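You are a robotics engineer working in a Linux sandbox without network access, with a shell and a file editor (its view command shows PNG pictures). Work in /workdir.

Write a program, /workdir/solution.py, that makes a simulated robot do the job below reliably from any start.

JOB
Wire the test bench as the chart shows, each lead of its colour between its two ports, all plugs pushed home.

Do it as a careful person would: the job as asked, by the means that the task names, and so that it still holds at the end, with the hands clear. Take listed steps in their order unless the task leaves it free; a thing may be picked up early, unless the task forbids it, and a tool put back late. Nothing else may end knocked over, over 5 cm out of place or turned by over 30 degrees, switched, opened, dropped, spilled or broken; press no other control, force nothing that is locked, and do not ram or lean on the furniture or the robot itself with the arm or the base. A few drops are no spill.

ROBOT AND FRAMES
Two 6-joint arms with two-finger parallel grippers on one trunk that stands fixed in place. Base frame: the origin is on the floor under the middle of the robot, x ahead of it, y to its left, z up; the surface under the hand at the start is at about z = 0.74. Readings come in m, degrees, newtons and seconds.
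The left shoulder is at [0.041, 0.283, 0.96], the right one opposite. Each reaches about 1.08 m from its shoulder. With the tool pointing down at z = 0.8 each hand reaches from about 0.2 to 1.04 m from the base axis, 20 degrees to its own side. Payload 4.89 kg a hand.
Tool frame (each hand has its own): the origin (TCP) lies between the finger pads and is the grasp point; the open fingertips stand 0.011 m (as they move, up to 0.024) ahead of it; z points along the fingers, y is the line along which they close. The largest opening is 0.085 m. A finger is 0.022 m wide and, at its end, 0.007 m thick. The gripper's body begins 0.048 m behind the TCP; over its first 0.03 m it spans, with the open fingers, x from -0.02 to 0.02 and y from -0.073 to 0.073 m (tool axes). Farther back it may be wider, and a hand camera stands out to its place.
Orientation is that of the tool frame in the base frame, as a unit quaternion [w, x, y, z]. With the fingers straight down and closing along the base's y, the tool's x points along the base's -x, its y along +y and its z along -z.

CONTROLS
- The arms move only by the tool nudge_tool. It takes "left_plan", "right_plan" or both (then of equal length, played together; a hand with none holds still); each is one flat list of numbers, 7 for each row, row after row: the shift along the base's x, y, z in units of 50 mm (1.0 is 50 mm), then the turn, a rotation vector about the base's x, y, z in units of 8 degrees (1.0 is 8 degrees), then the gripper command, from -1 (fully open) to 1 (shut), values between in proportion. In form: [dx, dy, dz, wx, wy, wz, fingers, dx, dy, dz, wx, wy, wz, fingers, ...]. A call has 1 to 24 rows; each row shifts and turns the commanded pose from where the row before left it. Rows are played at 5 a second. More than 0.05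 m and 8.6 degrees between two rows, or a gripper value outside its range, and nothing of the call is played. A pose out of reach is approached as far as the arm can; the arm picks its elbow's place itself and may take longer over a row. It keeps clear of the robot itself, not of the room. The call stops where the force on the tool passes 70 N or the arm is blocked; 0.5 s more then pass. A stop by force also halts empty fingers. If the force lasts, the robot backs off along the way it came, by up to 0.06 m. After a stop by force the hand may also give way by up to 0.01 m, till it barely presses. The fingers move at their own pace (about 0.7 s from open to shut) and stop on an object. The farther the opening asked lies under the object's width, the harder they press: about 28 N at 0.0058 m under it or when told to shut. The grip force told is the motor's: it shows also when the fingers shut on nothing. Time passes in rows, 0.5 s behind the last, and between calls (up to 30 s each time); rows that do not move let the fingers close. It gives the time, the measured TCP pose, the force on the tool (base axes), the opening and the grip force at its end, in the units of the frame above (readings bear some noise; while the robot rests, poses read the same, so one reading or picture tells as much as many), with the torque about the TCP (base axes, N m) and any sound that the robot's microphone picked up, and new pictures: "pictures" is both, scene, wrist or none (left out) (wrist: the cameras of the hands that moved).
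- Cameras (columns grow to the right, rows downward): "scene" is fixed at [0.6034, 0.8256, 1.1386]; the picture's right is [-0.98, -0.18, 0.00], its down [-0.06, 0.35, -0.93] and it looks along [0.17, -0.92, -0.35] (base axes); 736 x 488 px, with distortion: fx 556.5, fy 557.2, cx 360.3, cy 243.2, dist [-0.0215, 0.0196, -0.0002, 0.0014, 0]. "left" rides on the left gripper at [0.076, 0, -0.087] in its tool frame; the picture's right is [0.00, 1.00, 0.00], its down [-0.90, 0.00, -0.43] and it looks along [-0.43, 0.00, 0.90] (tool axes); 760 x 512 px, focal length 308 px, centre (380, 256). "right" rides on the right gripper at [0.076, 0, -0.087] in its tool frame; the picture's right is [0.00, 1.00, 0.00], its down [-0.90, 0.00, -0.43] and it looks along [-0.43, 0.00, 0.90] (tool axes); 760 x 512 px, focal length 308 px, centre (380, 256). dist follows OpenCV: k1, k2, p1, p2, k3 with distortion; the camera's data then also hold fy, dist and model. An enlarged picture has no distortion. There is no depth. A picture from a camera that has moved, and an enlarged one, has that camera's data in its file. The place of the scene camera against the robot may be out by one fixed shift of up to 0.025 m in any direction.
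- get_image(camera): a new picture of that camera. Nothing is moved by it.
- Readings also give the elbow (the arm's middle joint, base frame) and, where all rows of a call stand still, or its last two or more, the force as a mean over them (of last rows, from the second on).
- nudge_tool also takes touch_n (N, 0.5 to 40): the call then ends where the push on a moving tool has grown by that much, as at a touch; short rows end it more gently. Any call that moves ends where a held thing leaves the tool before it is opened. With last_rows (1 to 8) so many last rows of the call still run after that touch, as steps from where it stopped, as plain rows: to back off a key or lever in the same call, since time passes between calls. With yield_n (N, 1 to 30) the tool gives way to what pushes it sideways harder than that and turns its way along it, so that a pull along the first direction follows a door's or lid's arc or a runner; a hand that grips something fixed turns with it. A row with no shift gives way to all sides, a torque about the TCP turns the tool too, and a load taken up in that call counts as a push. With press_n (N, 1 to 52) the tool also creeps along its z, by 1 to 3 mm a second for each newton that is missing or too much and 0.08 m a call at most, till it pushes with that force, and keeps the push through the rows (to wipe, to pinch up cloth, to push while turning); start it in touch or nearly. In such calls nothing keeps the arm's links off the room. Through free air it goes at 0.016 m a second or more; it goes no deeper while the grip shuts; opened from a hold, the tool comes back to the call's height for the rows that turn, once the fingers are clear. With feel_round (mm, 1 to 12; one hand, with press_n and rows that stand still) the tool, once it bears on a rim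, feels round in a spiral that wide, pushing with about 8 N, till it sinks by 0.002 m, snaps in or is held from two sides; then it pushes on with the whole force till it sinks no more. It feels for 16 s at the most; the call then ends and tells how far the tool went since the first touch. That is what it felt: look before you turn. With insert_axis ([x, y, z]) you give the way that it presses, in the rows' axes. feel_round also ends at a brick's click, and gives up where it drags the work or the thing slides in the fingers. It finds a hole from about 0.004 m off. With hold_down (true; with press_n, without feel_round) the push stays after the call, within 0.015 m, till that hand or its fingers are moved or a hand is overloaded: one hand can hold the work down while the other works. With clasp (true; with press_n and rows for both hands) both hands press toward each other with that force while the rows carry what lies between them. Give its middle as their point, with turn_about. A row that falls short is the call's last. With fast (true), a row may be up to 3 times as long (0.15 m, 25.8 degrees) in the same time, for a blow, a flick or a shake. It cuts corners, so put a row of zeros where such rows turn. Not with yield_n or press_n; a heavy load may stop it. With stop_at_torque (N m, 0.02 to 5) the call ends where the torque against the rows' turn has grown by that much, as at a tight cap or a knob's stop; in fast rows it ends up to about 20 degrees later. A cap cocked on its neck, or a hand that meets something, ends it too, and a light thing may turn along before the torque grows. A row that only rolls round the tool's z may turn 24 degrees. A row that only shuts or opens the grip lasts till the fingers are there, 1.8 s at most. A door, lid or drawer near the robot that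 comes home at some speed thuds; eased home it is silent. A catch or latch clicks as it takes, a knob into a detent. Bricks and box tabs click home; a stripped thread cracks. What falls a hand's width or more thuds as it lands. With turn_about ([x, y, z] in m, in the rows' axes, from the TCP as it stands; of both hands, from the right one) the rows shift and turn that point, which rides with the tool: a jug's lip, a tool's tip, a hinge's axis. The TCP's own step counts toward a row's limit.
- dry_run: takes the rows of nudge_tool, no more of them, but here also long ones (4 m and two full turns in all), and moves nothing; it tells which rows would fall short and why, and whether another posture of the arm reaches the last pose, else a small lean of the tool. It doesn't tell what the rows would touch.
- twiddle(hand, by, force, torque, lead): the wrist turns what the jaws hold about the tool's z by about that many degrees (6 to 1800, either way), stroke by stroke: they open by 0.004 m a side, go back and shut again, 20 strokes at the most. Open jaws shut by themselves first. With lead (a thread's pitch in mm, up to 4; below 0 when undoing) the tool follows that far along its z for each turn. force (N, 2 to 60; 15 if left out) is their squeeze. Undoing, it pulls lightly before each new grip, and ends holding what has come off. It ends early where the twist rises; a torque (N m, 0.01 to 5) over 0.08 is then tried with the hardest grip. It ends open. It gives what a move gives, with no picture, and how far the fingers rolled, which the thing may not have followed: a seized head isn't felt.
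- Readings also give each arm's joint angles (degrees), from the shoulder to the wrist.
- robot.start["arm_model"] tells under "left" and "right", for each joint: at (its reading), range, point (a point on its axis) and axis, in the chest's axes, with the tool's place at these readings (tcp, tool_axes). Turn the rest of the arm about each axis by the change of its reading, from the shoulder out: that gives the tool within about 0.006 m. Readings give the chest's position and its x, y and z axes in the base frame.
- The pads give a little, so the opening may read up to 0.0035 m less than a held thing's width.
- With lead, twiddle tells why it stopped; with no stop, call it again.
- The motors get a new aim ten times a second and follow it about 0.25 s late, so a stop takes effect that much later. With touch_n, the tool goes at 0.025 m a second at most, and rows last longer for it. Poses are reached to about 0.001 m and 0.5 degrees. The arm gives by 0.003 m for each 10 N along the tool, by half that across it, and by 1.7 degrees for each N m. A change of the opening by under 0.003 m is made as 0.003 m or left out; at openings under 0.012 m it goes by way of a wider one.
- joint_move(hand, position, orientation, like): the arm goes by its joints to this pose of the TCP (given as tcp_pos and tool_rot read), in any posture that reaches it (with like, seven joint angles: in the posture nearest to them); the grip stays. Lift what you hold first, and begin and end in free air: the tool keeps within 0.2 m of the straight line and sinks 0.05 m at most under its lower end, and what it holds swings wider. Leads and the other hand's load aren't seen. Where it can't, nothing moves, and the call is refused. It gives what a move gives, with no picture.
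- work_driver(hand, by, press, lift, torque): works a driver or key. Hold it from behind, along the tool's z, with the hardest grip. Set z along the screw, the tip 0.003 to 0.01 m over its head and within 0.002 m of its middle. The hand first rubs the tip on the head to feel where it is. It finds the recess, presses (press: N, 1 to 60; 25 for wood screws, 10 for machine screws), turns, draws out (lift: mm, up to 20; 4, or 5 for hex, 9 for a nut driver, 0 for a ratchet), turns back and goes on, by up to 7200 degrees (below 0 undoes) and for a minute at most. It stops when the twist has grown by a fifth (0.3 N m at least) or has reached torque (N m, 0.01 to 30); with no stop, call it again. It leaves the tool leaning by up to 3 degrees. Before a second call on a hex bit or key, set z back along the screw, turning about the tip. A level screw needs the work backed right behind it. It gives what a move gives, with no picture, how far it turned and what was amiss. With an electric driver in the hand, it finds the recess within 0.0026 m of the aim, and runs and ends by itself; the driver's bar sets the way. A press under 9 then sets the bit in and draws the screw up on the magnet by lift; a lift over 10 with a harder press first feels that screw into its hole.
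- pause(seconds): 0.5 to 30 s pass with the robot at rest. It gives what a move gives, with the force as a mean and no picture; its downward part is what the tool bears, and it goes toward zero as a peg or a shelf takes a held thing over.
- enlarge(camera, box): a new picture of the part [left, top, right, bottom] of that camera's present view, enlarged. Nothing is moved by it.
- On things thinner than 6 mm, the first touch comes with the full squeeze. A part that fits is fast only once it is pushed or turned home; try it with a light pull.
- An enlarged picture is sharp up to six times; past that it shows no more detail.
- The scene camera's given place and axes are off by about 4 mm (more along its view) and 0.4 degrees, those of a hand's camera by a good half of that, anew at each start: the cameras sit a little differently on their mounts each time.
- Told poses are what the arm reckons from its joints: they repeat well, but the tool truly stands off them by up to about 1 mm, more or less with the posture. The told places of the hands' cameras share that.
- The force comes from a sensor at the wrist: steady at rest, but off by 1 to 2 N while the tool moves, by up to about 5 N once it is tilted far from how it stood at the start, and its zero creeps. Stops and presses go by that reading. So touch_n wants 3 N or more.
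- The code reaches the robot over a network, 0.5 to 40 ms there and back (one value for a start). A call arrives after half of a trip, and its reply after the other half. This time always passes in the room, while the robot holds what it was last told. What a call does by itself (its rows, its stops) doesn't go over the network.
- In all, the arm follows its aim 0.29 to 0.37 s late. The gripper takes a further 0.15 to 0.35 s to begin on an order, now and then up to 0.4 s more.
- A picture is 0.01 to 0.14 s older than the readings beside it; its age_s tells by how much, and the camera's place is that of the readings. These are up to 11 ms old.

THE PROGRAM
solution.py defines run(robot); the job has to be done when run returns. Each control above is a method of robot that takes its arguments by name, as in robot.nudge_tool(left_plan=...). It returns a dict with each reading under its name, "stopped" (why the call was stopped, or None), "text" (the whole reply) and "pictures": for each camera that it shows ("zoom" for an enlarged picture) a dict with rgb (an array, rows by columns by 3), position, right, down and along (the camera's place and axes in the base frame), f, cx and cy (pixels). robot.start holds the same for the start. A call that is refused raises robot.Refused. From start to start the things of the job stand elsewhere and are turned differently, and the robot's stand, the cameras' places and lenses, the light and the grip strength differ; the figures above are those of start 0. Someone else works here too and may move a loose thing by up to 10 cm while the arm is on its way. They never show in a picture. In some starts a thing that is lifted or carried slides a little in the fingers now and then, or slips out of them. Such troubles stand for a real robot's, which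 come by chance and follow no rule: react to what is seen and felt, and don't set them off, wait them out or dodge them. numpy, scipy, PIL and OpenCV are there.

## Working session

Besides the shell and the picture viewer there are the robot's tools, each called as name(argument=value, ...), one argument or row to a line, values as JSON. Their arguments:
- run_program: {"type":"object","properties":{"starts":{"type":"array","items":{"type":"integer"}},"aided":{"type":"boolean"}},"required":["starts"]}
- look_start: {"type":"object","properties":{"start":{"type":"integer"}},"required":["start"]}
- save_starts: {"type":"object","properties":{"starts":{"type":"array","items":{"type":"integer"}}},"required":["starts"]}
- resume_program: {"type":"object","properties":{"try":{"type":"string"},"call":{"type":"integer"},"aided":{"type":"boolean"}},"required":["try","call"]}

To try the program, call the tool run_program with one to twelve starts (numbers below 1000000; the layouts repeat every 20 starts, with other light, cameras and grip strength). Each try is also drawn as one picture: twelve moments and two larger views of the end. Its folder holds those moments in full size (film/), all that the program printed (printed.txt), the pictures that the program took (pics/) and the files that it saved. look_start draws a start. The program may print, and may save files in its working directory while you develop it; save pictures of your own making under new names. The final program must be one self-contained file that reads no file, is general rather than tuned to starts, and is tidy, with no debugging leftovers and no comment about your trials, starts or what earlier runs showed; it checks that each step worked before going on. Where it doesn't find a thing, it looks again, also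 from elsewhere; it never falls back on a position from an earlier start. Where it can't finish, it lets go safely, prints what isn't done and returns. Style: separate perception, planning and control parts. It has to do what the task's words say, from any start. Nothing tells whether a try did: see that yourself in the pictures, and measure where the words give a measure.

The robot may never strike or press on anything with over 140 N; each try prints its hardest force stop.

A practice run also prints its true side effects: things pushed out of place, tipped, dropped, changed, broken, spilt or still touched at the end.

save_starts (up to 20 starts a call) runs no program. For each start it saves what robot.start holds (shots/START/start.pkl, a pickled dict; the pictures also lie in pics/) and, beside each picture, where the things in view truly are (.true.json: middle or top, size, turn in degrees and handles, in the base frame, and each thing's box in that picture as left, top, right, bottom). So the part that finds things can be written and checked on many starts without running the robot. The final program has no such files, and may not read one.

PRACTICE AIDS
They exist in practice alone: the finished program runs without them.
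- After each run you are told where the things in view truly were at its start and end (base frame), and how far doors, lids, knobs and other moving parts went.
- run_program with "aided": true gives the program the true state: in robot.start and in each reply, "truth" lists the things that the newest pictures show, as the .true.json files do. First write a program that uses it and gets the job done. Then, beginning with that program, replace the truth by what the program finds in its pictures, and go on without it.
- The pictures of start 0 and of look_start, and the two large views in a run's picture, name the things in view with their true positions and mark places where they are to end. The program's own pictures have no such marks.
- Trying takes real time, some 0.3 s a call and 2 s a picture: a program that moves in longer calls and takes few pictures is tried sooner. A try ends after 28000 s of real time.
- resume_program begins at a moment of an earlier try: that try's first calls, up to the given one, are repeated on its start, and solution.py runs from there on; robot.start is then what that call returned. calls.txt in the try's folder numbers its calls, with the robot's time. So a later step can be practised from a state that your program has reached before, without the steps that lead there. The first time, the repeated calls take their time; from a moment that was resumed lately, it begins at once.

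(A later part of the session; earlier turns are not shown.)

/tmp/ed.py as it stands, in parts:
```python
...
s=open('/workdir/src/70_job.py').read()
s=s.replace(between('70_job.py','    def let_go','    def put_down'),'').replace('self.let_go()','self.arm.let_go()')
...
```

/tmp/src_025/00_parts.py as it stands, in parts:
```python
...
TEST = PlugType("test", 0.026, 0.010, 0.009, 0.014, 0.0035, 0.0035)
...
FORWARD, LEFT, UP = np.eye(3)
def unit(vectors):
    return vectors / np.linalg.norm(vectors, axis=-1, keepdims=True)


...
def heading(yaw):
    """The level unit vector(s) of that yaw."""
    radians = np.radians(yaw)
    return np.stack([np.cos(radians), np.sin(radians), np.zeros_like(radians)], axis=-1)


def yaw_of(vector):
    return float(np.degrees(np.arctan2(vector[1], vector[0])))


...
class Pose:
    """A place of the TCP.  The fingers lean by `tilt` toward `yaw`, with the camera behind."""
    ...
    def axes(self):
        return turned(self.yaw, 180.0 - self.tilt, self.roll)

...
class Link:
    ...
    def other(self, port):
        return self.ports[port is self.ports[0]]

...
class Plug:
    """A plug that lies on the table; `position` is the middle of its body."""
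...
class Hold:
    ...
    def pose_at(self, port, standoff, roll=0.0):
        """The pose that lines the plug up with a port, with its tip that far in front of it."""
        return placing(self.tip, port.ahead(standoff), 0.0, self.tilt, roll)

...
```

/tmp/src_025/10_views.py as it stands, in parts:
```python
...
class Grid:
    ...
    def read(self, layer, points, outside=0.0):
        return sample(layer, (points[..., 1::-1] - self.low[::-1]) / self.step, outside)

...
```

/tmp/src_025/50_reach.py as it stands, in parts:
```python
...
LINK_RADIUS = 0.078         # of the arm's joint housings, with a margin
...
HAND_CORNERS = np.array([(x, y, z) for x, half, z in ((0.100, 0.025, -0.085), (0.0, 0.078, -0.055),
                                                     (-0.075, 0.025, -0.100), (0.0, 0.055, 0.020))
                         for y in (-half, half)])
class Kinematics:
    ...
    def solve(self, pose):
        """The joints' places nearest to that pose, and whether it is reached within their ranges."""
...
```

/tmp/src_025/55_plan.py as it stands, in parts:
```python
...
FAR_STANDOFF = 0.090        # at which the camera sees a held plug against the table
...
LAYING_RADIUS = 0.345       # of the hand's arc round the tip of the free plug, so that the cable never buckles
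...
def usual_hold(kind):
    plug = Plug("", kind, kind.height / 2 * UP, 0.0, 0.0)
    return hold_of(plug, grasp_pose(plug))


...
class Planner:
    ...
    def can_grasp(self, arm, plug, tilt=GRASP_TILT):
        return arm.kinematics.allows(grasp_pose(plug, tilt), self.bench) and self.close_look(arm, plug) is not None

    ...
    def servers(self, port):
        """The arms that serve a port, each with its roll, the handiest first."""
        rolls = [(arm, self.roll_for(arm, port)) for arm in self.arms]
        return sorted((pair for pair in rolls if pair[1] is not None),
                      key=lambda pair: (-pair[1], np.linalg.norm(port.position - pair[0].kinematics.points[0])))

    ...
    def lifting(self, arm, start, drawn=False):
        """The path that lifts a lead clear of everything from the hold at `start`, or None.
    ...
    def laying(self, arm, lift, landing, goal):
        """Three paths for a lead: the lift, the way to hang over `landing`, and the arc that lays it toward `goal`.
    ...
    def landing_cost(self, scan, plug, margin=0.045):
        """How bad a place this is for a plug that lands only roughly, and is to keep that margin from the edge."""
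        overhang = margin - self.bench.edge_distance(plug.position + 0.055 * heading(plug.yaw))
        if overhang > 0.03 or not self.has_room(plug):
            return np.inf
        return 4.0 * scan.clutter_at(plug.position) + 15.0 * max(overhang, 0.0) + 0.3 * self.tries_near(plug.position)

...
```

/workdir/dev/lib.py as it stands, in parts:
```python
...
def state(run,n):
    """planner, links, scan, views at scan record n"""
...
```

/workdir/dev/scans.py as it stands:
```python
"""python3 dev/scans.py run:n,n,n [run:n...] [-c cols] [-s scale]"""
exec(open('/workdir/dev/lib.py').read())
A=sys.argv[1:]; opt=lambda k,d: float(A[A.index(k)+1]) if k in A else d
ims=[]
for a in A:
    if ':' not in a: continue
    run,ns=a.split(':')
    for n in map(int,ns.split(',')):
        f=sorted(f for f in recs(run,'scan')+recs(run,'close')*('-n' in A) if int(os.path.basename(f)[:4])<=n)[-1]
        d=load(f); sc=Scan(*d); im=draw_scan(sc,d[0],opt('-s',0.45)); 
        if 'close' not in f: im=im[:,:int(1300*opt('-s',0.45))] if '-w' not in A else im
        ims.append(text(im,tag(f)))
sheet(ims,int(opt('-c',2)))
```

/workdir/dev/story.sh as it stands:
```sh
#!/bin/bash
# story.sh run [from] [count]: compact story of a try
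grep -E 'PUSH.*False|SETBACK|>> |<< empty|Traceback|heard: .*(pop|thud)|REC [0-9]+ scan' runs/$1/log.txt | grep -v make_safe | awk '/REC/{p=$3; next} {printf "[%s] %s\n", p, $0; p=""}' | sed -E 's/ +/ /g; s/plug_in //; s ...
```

```bash
cd /workdir; dev/story.sh 025_start69308 | cut -c1-140 | head -120; grep -n "stopped in" runs/025_start69308/log.txt | grep -v touch_n | cut -c1-330
```

```text
[] 1 >> survey 
[8] 59 >> right yellow test (0.856,-0.064,90) -> the right yellow socket roll -12 landing [ 0.7018 -0.2407 0. ]
[20] 138 >> right yellow test (0.708,-0.238,110) -> the left yellow socket
[32] 196 >> right blue test (0.822,-0.456,-82) -> the right blue socket roll -20 landing [ 0.8172 -0.2305 0. ]
[36] 216 !! the right arm was stopped: stopped in row 10 (right hand): the force on the tool passed its limit at 85 N (the reading
[] 222 !! the right arm was stopped: stopped in row 5 (right hand): the force on the tool passed its limit at 94 N (the readings a
[] 225 !! the right arm was stopped: stopped in row 4 (right hand): the force on the tool passed its limit at 78 N (the readings a
[] 231 mv r t169 7 [ 0.7383 -0.4163 0.0516] -80.9 19.5 -0.8 F [ 1.3 -0.3 -0.6] gap 0.0101 heard: pop
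[] 243 >> recheck 1
[] 243 >> empty_among 
[] 252 << empty_among ['the left yellow socket']
[44] 257 >> right RESET -> the right yellow socket roll -12 landing [ 0.817 -0.1908 0. ]
[] 271 mv r t195 21 [ 0.8456 -0.4713 0.0607] -0.0 20.1 -11.9 F [ 0.9 0.7 -1.8] gap 0.0101 heard: pop
[] 336 PUSH right test False from [-4.3 -0.6 0.2] to [-2. -0.2 -0.4] port [ 0.9085 -0.4755 0.04 ] tilt 17 prot 6.4
[66] 376 >> right yellow test (0.799,-0.299,57) -> the left yellow socket
[78] 430 >> right red test (0.699,-0.162,80) -> the right red socket landing [ 0.7229 -0.1018 0. ]
[90] 518 >> right red test (0.722,-0.114,141) -> the left red socket
[94] 533 !! the fingers did not get a proper hold
[96] 543 >> right red test (0.722,-0.114,141) -> the left red socket
[100] 558 !! the fingers did not get a proper hold
[102] 564 >> right RESET -> the right red socket landing [ 0.7684 -0.0796 0. ]
[] 579 mv r t407 21 [ 0.8461 -0.3499 0.0628] -0.0 20.1 0.1 F [-0. 1.1 -1.2] gap 0.0101 heard: pop
[112] 649 >> right red test (0.776,-0.089,111) -> the left red socket
[116] 662 !! the fingers did not get a proper hold
[118] 669 >> right red test (0.776,-0.089,110) -> the left red socket
[122] 683 !! the fingers did not get a proper hold
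[124] 690 >> right RESET -> the right red socket landing [ 0.7018 -0.1159 0. ]
[] 705 mv r t504 21 [ 0.8458 -0.3506 0.0624] -0.3 19.9 0.2 F [ 1. 0.7 -0.8] gap 0.0101 heard: pop
[134] 770 >> right red test (0.726,-0.102,126) -> the left red socket
[146] 835 >> right black test (0.723,-0.510,-92) -> the right black socket landing [ 0.7016 -0.0816 0. ]
[158] 916 >> right black test (0.696,-0.095,101) -> the left black socket
[170] 978 >> clear right blue test (0.804,-0.126,63) -> [ 0.6583 -0.4705] yaw -100 rough True
[176] 1027 >> right blue test (0.658,-0.472,-100) -> the right blue socket roll -20 landing [ 0.7454 -0.2545 0. ]
[188] 1099 >> right RESET -> the right blue socket roll -20 landing [ 0.8172 -0.2309 0. ]
[] 1113 mv r t780 21 [ 0.8457 -0.5079 0.0603] -0.1 20.0 -20.3 F [ 1.2 0.9 -1.9] gap 0.0101 heard: pop
[198] 1182 >> right RESET -> the right blue socket roll -20 landing [ 0.7454 -0.2548 0. ]
[] 1197 mv r t833 21 [ 0.8464 -0.5077 0.0607] 0.1 20.2 -19.8 F [ 1.5 0.9 -1.9] gap 0.0101 heard: pop
[208] 1264 >> right blue test (0.746,-0.248,85) -> the left blue socket
[212] 1273 !! the fingers came down on something
[214] 1281 >> right RESET -> the right blue socket roll -20 landing [ 0.7926 -0.2367 0. ]
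[] 1295 mv r t901 21 [ 0.8464 -0.5086 0.0605] 0.4 20.0 -20.2 F [ 1.2 1. -1.6] gap 0.0101 heard: pop
[224] 1357 >> right blue test (0.818,-0.238,90) -> the left blue socket
[228] 1373 !! the fingers did not get a proper hold
[230] 1380 >> right RESET -> the right blue socket roll -20 landing [ 0.7686 -0.2449 0. ]
[] 1393 mv r t976 21 [ 0.8463 -0.5081 0.0609] 0.1 19.7 -20.2 F [ 1.1 1.4 -1.7] gap 0.0101 heard: pop
[240] 1472 >> right blue test (0.770,-0.259,133) -> the left blue socket
[244] 1488 !! the fingers came down on something
[246] 1495 >> right RESET -> the right blue socket roll -20 landing [ 0.7926 -0.237 0. ]
[] 1511 mv r t1044 21 [ 0.8467 -0.5081 0.0607] 0.2 19.8 -20.1 F [ 1.7 1.1 -2. ] gap 0.0101 heard: pop
[256] 1587 >> right RESET -> the right blue socket roll -20 landing [ 0.7686 -0.2451 0. ]
[] 1602 mv r t1094 21 [ 0.8455 -0.5078 0.0608] -0.3 20.0 -19.9 F [ 1.1 1.2 -1.8] gap 0.0101 heard: pop
[266] 1669 >> right RESET -> the right blue socket roll -20 landing [ 0.8172 -0.231 0. ]
[] 1686 mv r t1146 21 [ 0.8456 -0.5082 0.0609] -0.2 20.3 -19.8 F [ 1.4 2.4 -2.2] gap 0.0101 heard: pop
[276] 1760 >> right RESET -> the right blue socket roll -20 landing [ 0.7686 -0.245 0. ]
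[] 1774 mv r t1199 21 [ 0.8464 -0.5088 0.061 ] 0.1 20.2 -19.8 F [ 1.3 1.3 -2.1] gap 0.0101 heard: pop
[286] 1845 >> right RESET -> the right blue socket roll -20 landing [ 0.7454 -0.2548 0. ]
[] 1859 mv r t1252 21 [ 0.8458 -0.5082 0.0609] 0.5 19.9 -20.0 F [ 1.2 1.4 -2.1] gap 0.0101 heard: pop
[296] 1933 >> right RESET -> the right blue socket roll -20 landing [ 0.7926 -0.2369 0. ]
[] 1948 mv r t1302 21 [ 0.8462 -0.5091 0.0613] -0.2 20.1 -20.0 F [ 1.5 1.2 -2. ] gap 0.0101 heard: pop
[306] 2023 >> right blue test (0.798,-0.248,76) -> the left blue socket
[310] 2033 !! the fingers came down on something
[312] 2040 >> right blue test (0.799,-0.248,76) -> the left blue socket
[316] 2050 !! the fingers came down on something
[318] 2058 >> right RESET -> the right blue socket roll -20 landing [ 0.7454 -0.2548 0. ]
[] 2075 mv r t1385 21 [ 0.8463 -0.5087 0.0606] 0.1 20.0 -20.1 F [ 1.4 1.6 -2.6] gap 0.0101 heard: pop
[328] 2144 >> right blue test (0.791,-0.257,73) -> the left blue socket
[332] 2154 !! the fingers came down on something
[334] 2163 >> right RESET -> the right blue socket roll -20 landing [ 0.8172 -0.231 0. ]
[] 2178 mv r t1451 21 [ 0.8459 -0.5086 0.0607] -0.1 19.8 -19.9 F [ 1.3 1.5 -2.8] gap 0.0101 heard: pop
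[344] 2245 >> right RESET -> the right blue socket roll -20 landing [ 0.7686 -0.2449 0. ]
[] 2261 mv r t1505 21 [ 0.8462 -0.5083 0.0603] -0.1 20.0 -19.8 F [ 1.5 2.3 -2.7] gap 0.0101 heard: pop
[354] 2346 >> right RESET -> the right blue socket roll -20 landing [ 0.7926 -0.2368 0. ]
[] 2363 mv r t1558 21 [ 0.8464 -0.5084 0.061 ] -0.1 20.1 -20.3 F [ 1.6 1.4 -2.6] gap 0.0101 heard: pop
[364] 2444 >> right RESET -> the right blue socket roll -20 landing [ 0.7686 -0.245 0. ]
[] 2458 mv r t1610 21 [ 0.8462 -0.5084 0.0613] -0.0 20.1 -19.8 F [ 1.4 1.6 -2.6] gap 0.0101 heard: pop
[374] 2528 >> right RESET -> the right blue socket roll -20 landing [ 0.8172 -0.2309 0. ]
[] 2573 mv r t1664 21 [ 0.8458 -0.5081 0.0607] 0.1 20.2 -19.8 F [ 1.8 1.8 -2.5] gap 0.0101 heard: pop
[384] 2661 >> right RESET -> the right blue socket roll -20 landing [ 0.7454 -0.2551 0. ]
[] 2672 mv r t1717 21 [ 0.8462 -0.5085 0.0602] 0.2 20.0 -20.0 F [ 1.3 1.9 -2.8] gap 0.0101 heard: pop
[394] 2726 >> right RESET -> the right blue socket roll -20 landing [ 0.7926 -0.2369 0. ]
[] 2738 mv r t1769 21 [ 0.8462 -0.5085 0.0607] -0.2 20.1 -20.0 F [ 1.7 1.1 -2.4] gap 0.0101 heard: pop
[] 2777 PUSH right test False from [-4.8 0.2 -0.1] to [0.4 0.2 0.1] port [ 0.9082 -0.5159 0.04 ] tilt 20 prot 3.7
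[412] 2810 >> right RESET -> the right blue socket roll -20 landing [ 0.7454 -0.2551 0. ]
[] 2821 mv r t1835 21 [ 0.8458 -0.5088 0.0601] -0.3 20.1 -19.8 F [ 1.9 1.5 -2.5] gap 0.0101 heard: pop
[422] 2872 >> right RESET -> the right blue socket roll -20 landing [ 0.8172 -0.2309 0. ]
[] 2884 mv r t1887 21 [ 0.8469 -0.508 0.0612] 0.1 20.0 -20.1 F [ 1.5 1.1 -2.3] gap 0.0101 heard: pop
[432] 2941 >> right RESET -> the right blue socket roll -20 landing [ 0.7686 -0.2448 0. ]
[] 2952 mv r t1940 21 [ 0.8456 -0.5083 0.0607] -0.1 20.3 -19.9 F [ 1.7 1.1 -2.7] gap 0.0101 heard: pop
[442] 3005 >> right RESET -> the right blue socket roll -20 landing [ 0.8172 -0.2311 0. ]
[] 3016 mv r t1992 21 [ 0.8457 -0.508 0.0604] -0.1 20.2 -20.2 F [ 1.9 1. -2.5] gap 0.0101 heard: pop
[452] 3068 >> right RESET -> the right blue socket roll -20 landing [ 0.7454 -0.2547 0. ]
[] 3078 mv r t2044 21 [ 0.8466 -0.5074 0.0607] 0.2 20.0 -19.9 F [ 1.6 1.2 -2.4] gap 0.0101 heard: pop
[462] 3128 >> right RESET -> the right blue socket roll -20 landing [ 0.7926 -0.2368 0. ]
[] 3139 mv r t2097 21 [ 0.8466 -0.5089 0.0609] 0.1 20.3 -19.7 F [ 1.4 1.6 -2.3] gap 0.0101 heard: pop
[472] 3189 >> right RESET -> the right blue socket roll -20 landing [ 0.7686 -0.2449 0. ]
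[] 3199 mv r t2150 21 [ 0.8461 -0.508 0.0611] -0.2 19.9 -19.9 F [ 1.8 1.3 -2.7] gap 0.0101 heard: pop
[482] 3248 >> right RESET -> the right blue socket roll -20 landing [ 0.7926 -0.2369 0. ]
[] 3259 mv r t2202 21 [ 0.8453 -0.5085 0.0611] -0.1 20.1 -20.2 F [ 1.4 1.7 -2.8] gap 0.0101 heard: pop
[492] 3309 >> right RESET -> the right blue socket roll -20 landing [ 0.7686 -0.2447 0. ]
[] 3318 mv r t2254 21 [ 0.8464 -0.5084 0.0607] -0.1 20.3 -19.8 F [ 1.3 1.6 -2.9] gap 0.0101 heard: pop
[502] 3366 >> right RESET -> the right blue socket roll -20 landing [ 0.8172 -0.231 0. ]
[] 3377 mv r t2305 21 [ 0.8468 -0.5085 0.0612] 0.2 19.9 -20.0 F [ 1.4 1.3 -2.6] gap 0.0101 heard: pop
[512] 3423 >> right RESET -> the right blue socket roll -20 landing [ 0.7454 -0.2552 0. ]
[] 3433 mv r t2358 21 [ 0.8466 -0.5089 0.0609] -0.1 20.2 -19.9 F [ 1. 1.2 -3.5] gap 0.0101 heard: pop
[522] 3479 >> right RESET -> the right blue socket roll -20 landing [ 0.7926 -0.2366 0. ]
[] 3489 mv r t2410 21 [ 0.8465 -0.5081 0.06 ] 0.1 19.9 -20.2 F [ 1.1 2. -2.8] gap 0.0101 heard: pop
[532] 3536 >> right RESET -> the right blue socket roll -20 landing [ 0.7686 -0.2448 0. ]
[] 3545 mv r t2463 21 [ 0.8465 -0.5082 0.0608] 0.1 20.0 -20.1 F [ 1.2 2.1 -3.6] gap 0.0101 heard: pop
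[542] 3593 !! no plug was found that can be taken
[546] 3598 >> right RESET -> the right blue socket roll -20 landing [ 0.8172 -0.2309 0. ]
[] 3608 mv r t2521 21 [ 0.8465 -0.5082 0.0607] 0.2 19.9 -20.1 F [ 1.2 1.3 -3.4] gap 0.0101 heard: pop
[556] 3656 >> right blue test (0.803,-0.226,103) -> the left blue socket
[560] 3675 !! the plug sits badly in the fingers
[564] 3685 >> right blue test (0.749,-0.376,19) -> the left blue socket
[576] 3719 >> clear left wide (0.821,0.374,92) -> [ 0.6884 -0.0695] yaw -100
[582] 3755 >> right wide (0.786,0.181,97) -> hub port 3 landing [ 0.7221 -0.1963 0. ]
[594] 3802 >> right narrow (0.720,-0.194,-100) -> the pink phone
[606] 3840 >> left wide (0.690,-0.073,-103) -> hub port 1 landing [ 0.7443 -0.1367 0. ]
[618] 3894 >> right narrow (0.760,-0.130,-86) -> the green phone
[630] 3933 >> left wide (0.666,0.311,99) -> hub port 4 landing [0.7678 0.2872 0. ]
89:  216    mv r t163 15 [ 0.8122 -0.4046  0.1718] -82.1 19.2 -0.0 F [ 15.  -7. -22.] gap 0.0101  stopped in row 10 (right hand): the force on the tool passed its limit at 85 N (the readings are from after the stop); the commanded pose is now the measured one
90:  216 !! SETBACK the right arm was stopped: stopped in row 10 (right hand): the force on the tool passed its limit at 85 N (the readings are from after the stop); the commanded pose is now the measured one
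91:  216 SAY Setback: the right arm was stopped: stopped in row 10 (right hand): the force on the tool passed its limit at 85 N (the readings are from after the stop); the commanded pose is now the measured one.
93:  222    mv r t165 11 [ 0.7844 -0.4121  0.1513] -81.5 19.3 2.0 F [ 21.2  -5.1 -19.9] gap 0.0101  stopped in row 5 (right hand): the force on the tool passed its limit at 94 N (the readings are from after the stop); the commanded pose is now the measured one
94:  222 !! SETBACK the right arm was stopped: stopped in row 5 (right hand): the force on the tool passed its limit at 94 N (the readings are from after the stop); the commanded pose is now the measured one
95:  222 SAY Setback: the right arm was stopped: stopped in row 5 (right hand): the force on the tool passed its limit at 94 N (the readings are from after the stop); the commanded pose is now the measured one.
97:  225    mv r t166 8 [ 0.7683 -0.4159  0.1365] -80.6 19.3 4.7 F [ 31.8  -6.1 -21.2] gap 0.0101  stopped in row 4 (right hand): the force on the tool passed its limit at 78 N (the readings are from after the stop); the commanded pose is now the measured one
98:  225 !! SETBACK the right arm was stopped: stopped in row 4 (right hand): the force on the tool passed its limit at 78 N (the readings are from after the stop); the commanded pose is now the measured one
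99:  225 SAY Setback: the right arm was stopped: stopped in row 4 (right hand): the force on the tool passed its limit at 78 N (the readings are from after the stop); the commanded pose is now the measured one.
```

```bash
cd /workdir; for s in 31400 27181 22369 86612 57727; do echo == $s; dev/story.sh 025_start$s | grep -B1 -E '!!|RESET|heard|PUSH'; done; for r in runs/025_*; do b=$(basename $r); echo "$b resets $(grep -c 'RESET' $r/log.txt) clear $(grep -c '>> clear' $r/log.txt) rake $(grep -c '>> rake' $r/log.txt) setb $(grep -c 'SETBACK' $r/log.txt)"; done
```

```text
== 31400
[22] 135 >> right blue test (0.724,-0.281,95) -> the left blue socket
[26] 144 !! the fingers came down on something
--
[76] 426 >> right black test (0.695,-0.090,111) -> the left black socket
[80] 468 PUSH right test False from [-5.2 -0.1 0.1] to [ 8.3 -0.1 -0.2] port [ 0.9054 -0.2637 0.04 ] tilt 21 prot 3.9
== 27181
[112] 676 >> clear left wide (0.841,0.269,93) -> [ 0.6734 -0.1515] yaw -100
[116] 694 !! the fingers did not get a proper hold
== 22369
[182] 1061 >> left wide (0.664,0.281,96) -> hub port 2 landing [0.7004 0.3142 0. ]
[194] 1134 !! no plug was found that can be taken
[198] 1138 >> left RESET -> hub port 2 landing [0.7215 0.328 0. ]
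[] 1151 mv l t830 21 [0.8425 0.08 0.0621] 0.1 20.0 0.5 F [-0.1 0.7 -0.6] gap 0.0159 heard: pop
== 86612
[138] 912 >> right narrow (0.702,-0.237,-101) -> the pink phone
[142] 926 !! the fingers came down on something
[144] 934 >> right narrow (0.704,-0.237,-101) -> the pink phone
[148] 942 !! the fingers came down on something
[150] 950 >> right RESET -> hub port 3 landing [ 0.7469 -0.2625 0. ]
[] 966 mv r t691 21 [ 0.8451 -0.0024 0.0631] -0.0 19.9 -0.1 F [ 0.6 -1.3 -1.1] gap 0.016 heard: pop
== 57727
[32] 214 >> right yellow test (0.790,-0.517,-90) -> the right yellow socket roll -12 landing [ 0.7247 -0.2257 0. ]
[44] 288 >> right RESET -> the right yellow socket roll -12 landing [ 0.8187 -0.19 0. ]
[] 306 mv r t224 21 [ 0.847 -0.4714 0.0615] 0.2 19.8 -11.8 F [-0.5 -0.4 -0.5] gap 0.0101 heard: pop
025_start14144 resets 0 clear 0 rake 0 setb 0
025_start16183 resets 1 clear 1 rake 0 setb 0
025_start22369 resets 1 clear 1 rake 0 setb 1
025_start27181 resets 0 clear 3 rake 2 setb 1
025_start30110 resets 0 clear 0 rake 0 setb 0
025_start31400 resets 0 clear 2 rake 0 setb 1
025_start47714 resets 0 clear 2 rake 0 setb 0
025_start57727 resets 1 clear 2 rake 0 setb 0
025_start69308 resets 35 clear 2 rake 0 setb 15
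025_start73215 resets 0 clear 2 rake 1 setb 0
025_start86612 resets 1 clear 3 rake 0 setb 2
025_start91817 resets 0 clear 0 rake 1 setb 0
```

```bash
cd /workdir; sed -n 78,112p runs/025_start69308/log.txt | cut -c1-150; python3 dev/scans.py 025_start69308:8,32,44,66,90,112,170,176,188,198,208,224 -c 3 -s 0.36
```

```text
  191    mv r t144 7 [ 0.7232 -0.3678  0.3219] 0.6 5.8 0.2 F [ 0.3  0.2 -0.5] gap 0.0851  
  194 REC 32 scan redT(0.653,-0.489,-98|0.91|0.00) redT(0.699,-0.162,80|0.91|0.00) bluT(0.822,-0.456,-82|0.89|0.00) bluT(0.778,-0.130,97|0.87|0.00) wh
  196 PLAN Plugging [2, 2, 2] 0.5s
  196 >> plug_in right blue test (0.822,-0.456,-82) -> the right blue socket roll -20 landing [ 0.8172 -0.2305  0.    ]
  200    mv r t152 15 [ 0.8256 -0.4866  0.1255] -82.9 20.0 0.0 F [ 1.3  0.5 -0.5] gap 0.0178  
  201 REC 36 scan bluT(0.820,-0.458,-82|0.94|0.00)
  203    mv r t154 5 [ 0.8187 -0.4493  0.0403] -82.2 20.0 0.1 F [ 0.8 -0.1 -0.4] gap 0.0178  
  205    mv r t157 11 [ 0.8187 -0.4494  0.0267] -82.2 20.0 0.1 F [ 0.7  0.3 -0.2] gap 0.0178 {'touch_n': 4.0} stopped in row 9 (right hand): the force
  206    mv r t158 1 [ 0.8188 -0.4493  0.0276] -82.2 20.0 0.1 F [ 0.7  0.  -0.6] gap 0.0178  
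  206 << touch_down True level -0.2 felt [-0.1]
  208    mv r t160 0 [ 0.8188 -0.4493  0.0275] -82.2 20.0 0.1 F [ 0.7 -0.1 -0.9] gap 0.0101  
  216    mv r t163 15 [ 0.8122 -0.4046  0.1718] -82.1 19.2 -0.0 F [ 15.  -7. -22.] gap 0.0101  stopped in row 10 (right hand): the force on the tool p
  216 !! SETBACK the right arm was stopped: stopped in row 10 (right hand): the force on the tool passed its limit at 85 N (the readings are from afte
  216 SAY Setback: the right arm was stopped: stopped in row 10 (right hand): the force on the tool passed its limit at 85 N (the readings are from af
  216 >> make_safe 
  222    mv r t165 11 [ 0.7844 -0.4121  0.1513] -81.5 19.3 2.0 F [ 21.2  -5.1 -19.9] gap 0.0101  stopped in row 5 (right hand): the force on the tool 
  222 !! SETBACK the right arm was stopped: stopped in row 5 (right hand): the force on the tool passed its limit at 94 N (the readings are from after
  222 SAY Setback: the right arm was stopped: stopped in row 5 (right hand): the force on the tool passed its limit at 94 N (the readings are from aft
  222 >> make_safe 
  225    mv r t166 8 [ 0.7683 -0.4159  0.1365] -80.6 19.3 4.7 F [ 31.8  -6.1 -21.2] gap 0.0101  stopped in row 4 (right hand): the force on the tool p
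  225 !! SETBACK the right arm was stopped: stopped in row 4 (right hand): the force on the tool passed its limit at 78 N (the readings are from after
  225 SAY Setback: the right arm was stopped: stopped in row 4 (right hand): the force on the tool passed its limit at 78 N (the readings are from aft
  225 >> make_safe 
  231    mv r t169 7 [ 0.7383 -0.4163  0.0516] -80.9 19.5 -0.8 F [ 1.3 -0.3 -0.6] gap 0.0101   heard: pop
  236    mv r t170 6 [ 0.7386 -0.4164  0.0357] -80.9 19.4 -0.7 F [ 1.   0.  -0.8] gap 0.0101 {'touch_n': 4.0} 
  239    mv r t172 0 [ 0.7386 -0.4165  0.0357] -80.9 19.4 -0.7 F [ 1.   0.3 -0.4] gap 0.0189  
  243    mv r t174 3 [ 0.7363 -0.397   0.0925] -80.9 19.5 -0.8 F [ 0.6 -0.2 -1.7] gap 0.0189  
  243 >> recheck 1
  243 >> empty_among 
  248    mv r t177 13 [ 0.7938 -0.4476  0.1803] -0.0 18.1 -0.1 F [-0.8  0.9 -1.6] gap 0.0847  
  249 REC 38 locate_port (array([ 0.9074, -0.418 ,  0.04  ]), 0.967408734544371) 0.1s
  250 REC 40 locate_port (array([ 0.9105, -0.4759,  0.04  ]), 0.27924527560002954) 0.1s
  251    mv r t179 3 [ 0.7949 -0.4188  0.131 ] -0.0 17.9 -0.2 F [-0.6  0.6 -1.2] gap 0.0847  
  252 REC 42 locate_port (array([ 0.9075, -0.4183,  0.04  ]), 0.9716525457350959) 0.1s
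  252 << empty_among ['the left yellow socket']
```

View /tmp/a.png

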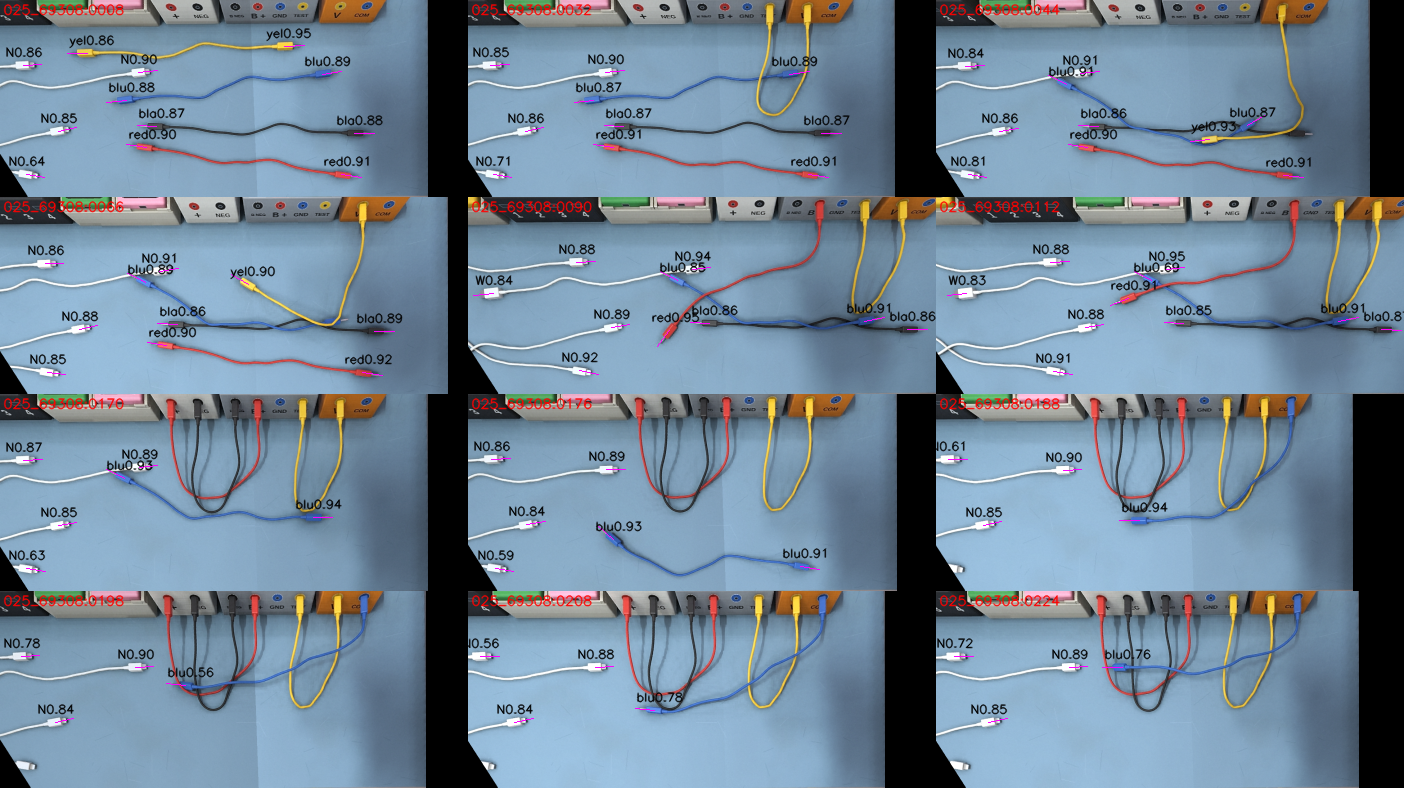

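```bash
cd /workdir; cat src/50_reach.py; cat > /tmp/dbg.py <<'E'
exec(open('/workdir/dev/lib.py').read())
class A:
    def __init__(s,o): s.side,s.kinematics=o.side,o.kinematics
P,links,sc,v=state(sys.argv[1],int(sys.argv[2])); P.arms=[A(o) for o in P.arms]; P.tried=[]
link=[l for l in links if l.colour==sys.argv[3]][0]; port=link.ports[1]; other=link.ports[0]
print(port.position,other.position,P.bench.front,P.bench.right)
for yaw in np.arange(101,150,5.):
  for rad in (0.29,0.26):
    plug=Plug(link.colour,TEST,port.cable_end*(1,1,0)+rad*heading(yaw),yaw,1.0)
    out=[]
    for arm,roll in P.servers(port):
        start,goal=(usual_hold(TEST).pose_at(port,s,roll) for s in (0.03,FAR_STANDOFF))
        lift=P.lifting(arm,start)
        out.append((arm.side,roll,bool(P.laying(arm,lift,plug.position,goal)),P.can_grasp(arm,plug)))
    print(yaw,rad,plug.position,round(P.landing_cost(sc,plug),2),out)
E
python3 /tmp/dbg.py 025_start69308 188 blue
```

```text
# ======================================================================================
# Planning: what an arm can reach
# ======================================================================================

LINK_RADIUS = 0.078         # of the arm's joint housings, with a margin
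JOINT_MARGINS = np.array([8.0, 8.0, 18.0, 8.0, 8.0, 6.0])
HAND_CORNERS = np.array([(x, y, z) for x, half, z in ((0.100, 0.025, -0.085), (0.0, 0.078, -0.055),
                                                     (-0.075, 0.025, -0.100), (0.0, 0.055, 0.020))
                         for y in (-half, half)])


class Kinematics:
    """An arm's joints: which poses they reach, and where the links then lie."""

    def __init__(self, start, side, frame):
        model, chest = start["arm_model"][side], np.array(start["chest axes"])
        turning = np.any(model["axis"], axis=1)
        self.points = frame.point(model["point"] @ chest + start["chest position"])[turning]
        self.axes = frame.vector(model["axis"] @ chest)[turning]
        self.tcp = frame.point(model["tcp"] @ chest + start["chest position"])
        self.tool_axes = frame.vector(model["tool_axes"] @ chest).T
        self.limits = ((model["range"] - np.array(model["at"])[:, None])[turning]
                       + JOINT_MARGINS[:, None] * (1, -1))

    def forward(self, angles):
        """The joints' places and axes, and the tool's, with the joints turned by these angles."""
        turns = Rotation.from_rotvec(self.axes * angles[:, None], degrees=True).as_matrix()
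        rotation, shift, points, axes = np.eye(3), np.zeros(3), [], []
        for point, axis, turn in zip(self.points, self.axes, turns):
            points.append(rotation @ point + shift)
            axes.append(rotation @ axis)
            rotation, shift = rotation @ turn, shift + rotation @ (point - turn @ point)
        return np.array(points), np.array(axes), rotation @ self.tcp + shift, rotation @ self.tool_axes

    def solve(self, pose):
        """The joints' places nearest to that pose, and whether it is reached within their ranges."""
        angles, goal = np.zeros(len(self.axes)), pose.axes
        for _ in range(30):
            points, axes, tcp, tool_axes = self.forward(angles)
            miss = np.concatenate([pose.position - tcp,
                                   0.3 * Rotation.from_matrix(goal @ tool_axes.T).as_rotvec()])
            if np.linalg.norm(miss) < 0.001:
                angles[-1] = self.limits[-1].mean() + wrap(angles[-1] - self.limits[-1].mean())
                return points, bool(np.all((self.limits[:, 0] < angles) & (angles < self.limits[:, 1])))
            slopes = np.hstack([np.cross(axes, tcp - points), 0.3 * axes])
            step = np.degrees(slopes @ np.linalg.solve(slopes.T @ slopes + 1e-4 * np.eye(6), miss))
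            angles += step * min(1.0, 30.0 / np.abs(step).max())
        return points, False

    def unwound(self, pose):
        """The same pose with its yaw counted from the arm's own heading, as the wrist turns."""
        points = self.solve(pose)[0]
        own = yaw_of(points[3] - points[0])
        return replace(pose, yaw=own + wrap(pose.yaw - own))

    def allows(self, pose, bench):
        """Whether the arm reaches that pose and stays off the wall."""
        points, reached = self.solve(pose)
        corners = pose.position + HAND_CORNERS @ pose.axes.T
        return (reached and points[2:, 1].min() - LINK_RADIUS > bench.right
                and corners[:, 1].min() - 0.01 > bench.right)

    def allows_path(self, poses, bench):
        poses = [self.unwound(pose) for pose in poses]
        return all(self.allows(first.toward(last, share), bench)
                   for first, last in zip(poses, poses[1:]) for share in (0.25, 0.5, 0.75, 1.0))


[ 0.9076 -0.5155  0.04  ] [ 0.9076 -0.3843  0.04  ] 0.6180000000000004 -0.6319999999999995
101.0 0.29 [ 0.8172 -0.2309  0.    ] 0.49 [('right', -20.0, True, True)]
101.0 0.26 [ 0.823  -0.2603  0.    ] 0.23 [('right', -20.0, True, True)]
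106.0 0.29 [ 0.7926 -0.2368  0.    ] 0.55 [('right', -20.0, True, True)]
106.0 0.26 [ 0.8009 -0.2656  0.    ] 0.32 [('right', -20.0, False, True)]
111.0 0.29 [ 0.7686 -0.2448  0.    ] 0.56 [('right', -20.0, True, True)]
111.0 0.26 [ 0.7794 -0.2728  0.    ] 0.59 [('right', -20.0, False, True)]
116.0 0.29 [ 0.7454 -0.2549  0.    ] 0.63 [('right', -20.0, True, True)]
116.0 0.26 [ 0.7586 -0.2818  0.    ] 0.81 [('right', -20.0, False, True)]
121.0 0.29 [ 0.7232 -0.2669  0.    ] 0.55 [('right', -20.0, False, True)]
121.0 0.26 [ 0.7387 -0.2927  0.    ] 0.76 [('right', -20.0, False, True)]
126.0 0.29 [ 0.7021 -0.2809  0.    ] 0.18 [('right', -20.0, False, True)]
126.0 0.26 [ 0.7197 -0.3052  0.    ] 0.38 [('right', -20.0, False, True)]
131.0 0.29 [ 0.6823 -0.2967  0.    ] 0.27 [('right', -20.0, False, True)]
131.0 0.26 [ 0.702  -0.3193  0.    ] 0.09 [('right', -20.0, False, True)]
136.0 0.29 [ 0.664  -0.3141  0.    ] inf [('right', -20.0, False, True)]
136.0 0.26 [ 0.6855 -0.3349  0.    ] 0.27 [('right', -20.0, False, True)]
141.0 0.29 [ 0.6472 -0.333   0.    ] inf [('right', -20.0, False, True)]
141.0 0.26 [ 0.6705 -0.3519  0.    ] inf [('right', -20.0, False, True)]
146.0 0.29 [ 0.6321 -0.3534  0.    ] inf [('right', -20.0, False, True)]
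146.0 0.26 [ 0.657  -0.3701  0.    ] inf [('right', -20.0, False, True)]
```

```bash
cd /workdir; cat >> /tmp/dbg.py <<'E'
print('----')
arm,roll=P.servers(port)[0]; goal=usual_hold(TEST).pose_at(port,FAR_STANDOFF,roll); K=arm.kinematics
for yaw in (116,121,126,131):
    landing=port.cable_end*(1,1,0)+0.29*heading(yaw)
    way = unit((goal.position - landing) * (1.0, 1.0, 0.0)); tip=landing-0.033*way
    for count, angle in enumerate(np.radians([71.0, 60.0, 48.0, 36.0, 25.0, 16.0])):
        p=Pose(tip + (LAYING_RADIUS + 0.003 * count) * (np.cos(angle) * way + np.sin(angle) * UP), yaw_of(way), 20.0, 0)
        pts,ok=K.solve(p); corners = p.position + HAND_CORNERS @ p.axes.T
        print(yaw,count,p.position,round(p.yaw),ok,'links',(pts[2:,1]-LINK_RADIUS-P.bench.right).round(3),'hand',round(corners[:,1].min()-0.01-P.bench.right,3))
E
python3 /tmp/dbg.py 025_start69308 188 blue | sed -n '/----/,$p'
```

```text
----
116 0 [ 0.7567 -0.3334  0.3262] -82 True links [0.151 0.171 0.298 0.269] hand 0.249
116 1 [ 0.7655 -0.3944  0.3014] -82 True links [0.133 0.119 0.245 0.208] hand 0.188
116 2 [ 0.7741 -0.4547  0.2608] -82 True links [0.115 0.068 0.194 0.147] hand 0.128
116 3 [ 0.7815 -0.5057  0.2081] -82 True links [0.096 0.025 0.15  0.096] hand 0.077
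116 4 [ 0.7867 -0.5425  0.1509] -82 True links [ 0.078 -0.006  0.118  0.06 ] hand 0.04
116 5 [ 0.7899 -0.5647  0.0992] -82 True links [ 0.063 -0.024  0.098  0.037] hand 0.018
121 0 [ 0.7419 -0.344   0.3262] -76 True links [0.147 0.16  0.287 0.257] hand 0.237
121 1 [ 0.7565 -0.404   0.3014] -76 True links [0.131 0.109 0.236 0.197] hand 0.177
121 2 [ 0.7709 -0.4631  0.2608] -76 True links [0.112 0.06  0.185 0.138] hand 0.118
121 3 [ 0.7831 -0.5132  0.2081] -76 True links [0.093 0.018 0.142 0.089] hand 0.068
121 4 [ 0.7918 -0.5493  0.1509] -76 True links [ 0.075 -0.012  0.11   0.052] hand 0.032
121 5 [ 0.7971 -0.5711  0.0992] -76 True links [ 0.06  -0.031  0.091  0.03 ] hand 0.01
126 0 [ 0.7284 -0.3558  0.3262] -71 True links [0.143 0.148 0.275 0.244] hand 0.224
126 1 [ 0.7488 -0.414   0.3014] -71 True links [0.128 0.099 0.226 0.186] hand 0.166
126 2 [ 0.769  -0.4714  0.2608] -71 True links [0.11  0.051 0.177 0.129] hand 0.108
126 3 [ 0.786  -0.52    0.2081] -71 True links [0.09  0.011 0.134 0.08 ] hand 0.059
126 4 [ 0.7983 -0.5551  0.1509] -71 True links [ 0.071 -0.019  0.104  0.045] hand 0.024
126 5 [ 0.8058 -0.5763  0.0992] -71 True links [ 0.056 -0.037  0.084  0.024] hand 0.003
131 0 [ 0.7161 -0.3684  0.3262] -65 True links [0.14  0.135 0.262 0.23 ] hand 0.21
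131 1 [ 0.7424 -0.4242  0.3014] -65 True links [0.126 0.088 0.214 0.174] hand 0.154
131 2 [ 0.7683 -0.4793  0.2608] -65 True links [0.107 0.042 0.167 0.119] hand 0.099
131 3 [ 0.7902 -0.5259  0.2081] -65 True links [0.087 0.003 0.126 0.072] hand 0.053
131 4 [ 0.8061 -0.5595  0.1509] -65 True links [ 0.068 -0.025  0.096  0.039] hand 0.019
131 5 [ 0.8157 -0.5799  0.0992] -65 True links [ 0.053 -0.043  0.078  0.018] hand -0.001
```

```bash
cd /workdir; grep -h -B6 "SETBACK the fingers did not get" runs/025_*/log.txt runs/024_*/log.txt | grep -E "mv . t[0-9]+ 0 .*|SETBACK" | cut -c1-120 | awk 'NR%3==1'; python3 dev/scans.py 025_start69308:94,100,116,122,228 025_start27181:116 025_start86612:142,148 025_start31400:26 -n -c 3 -s 1.1
```

```text
  691    mv l t487 0 [0.8411 0.2667 0.0263] 92.4 3.7 -0.1 F [ 0.1 -0.1  0.3] gap 0.0173  
  530    mv r t362 0 [ 0.7255 -0.1181  0.0278] 139.8 19.9 -0.0 F [ 0.7 -0.2  1.5] gap 0.0133  
  555    mv r t386 0 [ 0.7248 -0.1185  0.0276] 138.7 19.9 -0.1 F [0.9 0.1 1. ] gap 0.0136  
  659    mv r t460 0 [ 0.7773 -0.0943  0.0276] 109.2 20.0 -0.1 F [ 0.7 -0.3  0.1] gap 0.0136  
  681    mv r t482 0 [ 0.7772 -0.0955  0.0273] 109.0 19.8 0.2 F [0.6 0.  0.5] gap 0.0133  
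 1369    mv r t953 0 [ 0.8116 -0.2429  0.0273] 76.3 19.9 -0.2 F [-0.   1.   0.1] gap 0.0133  
```

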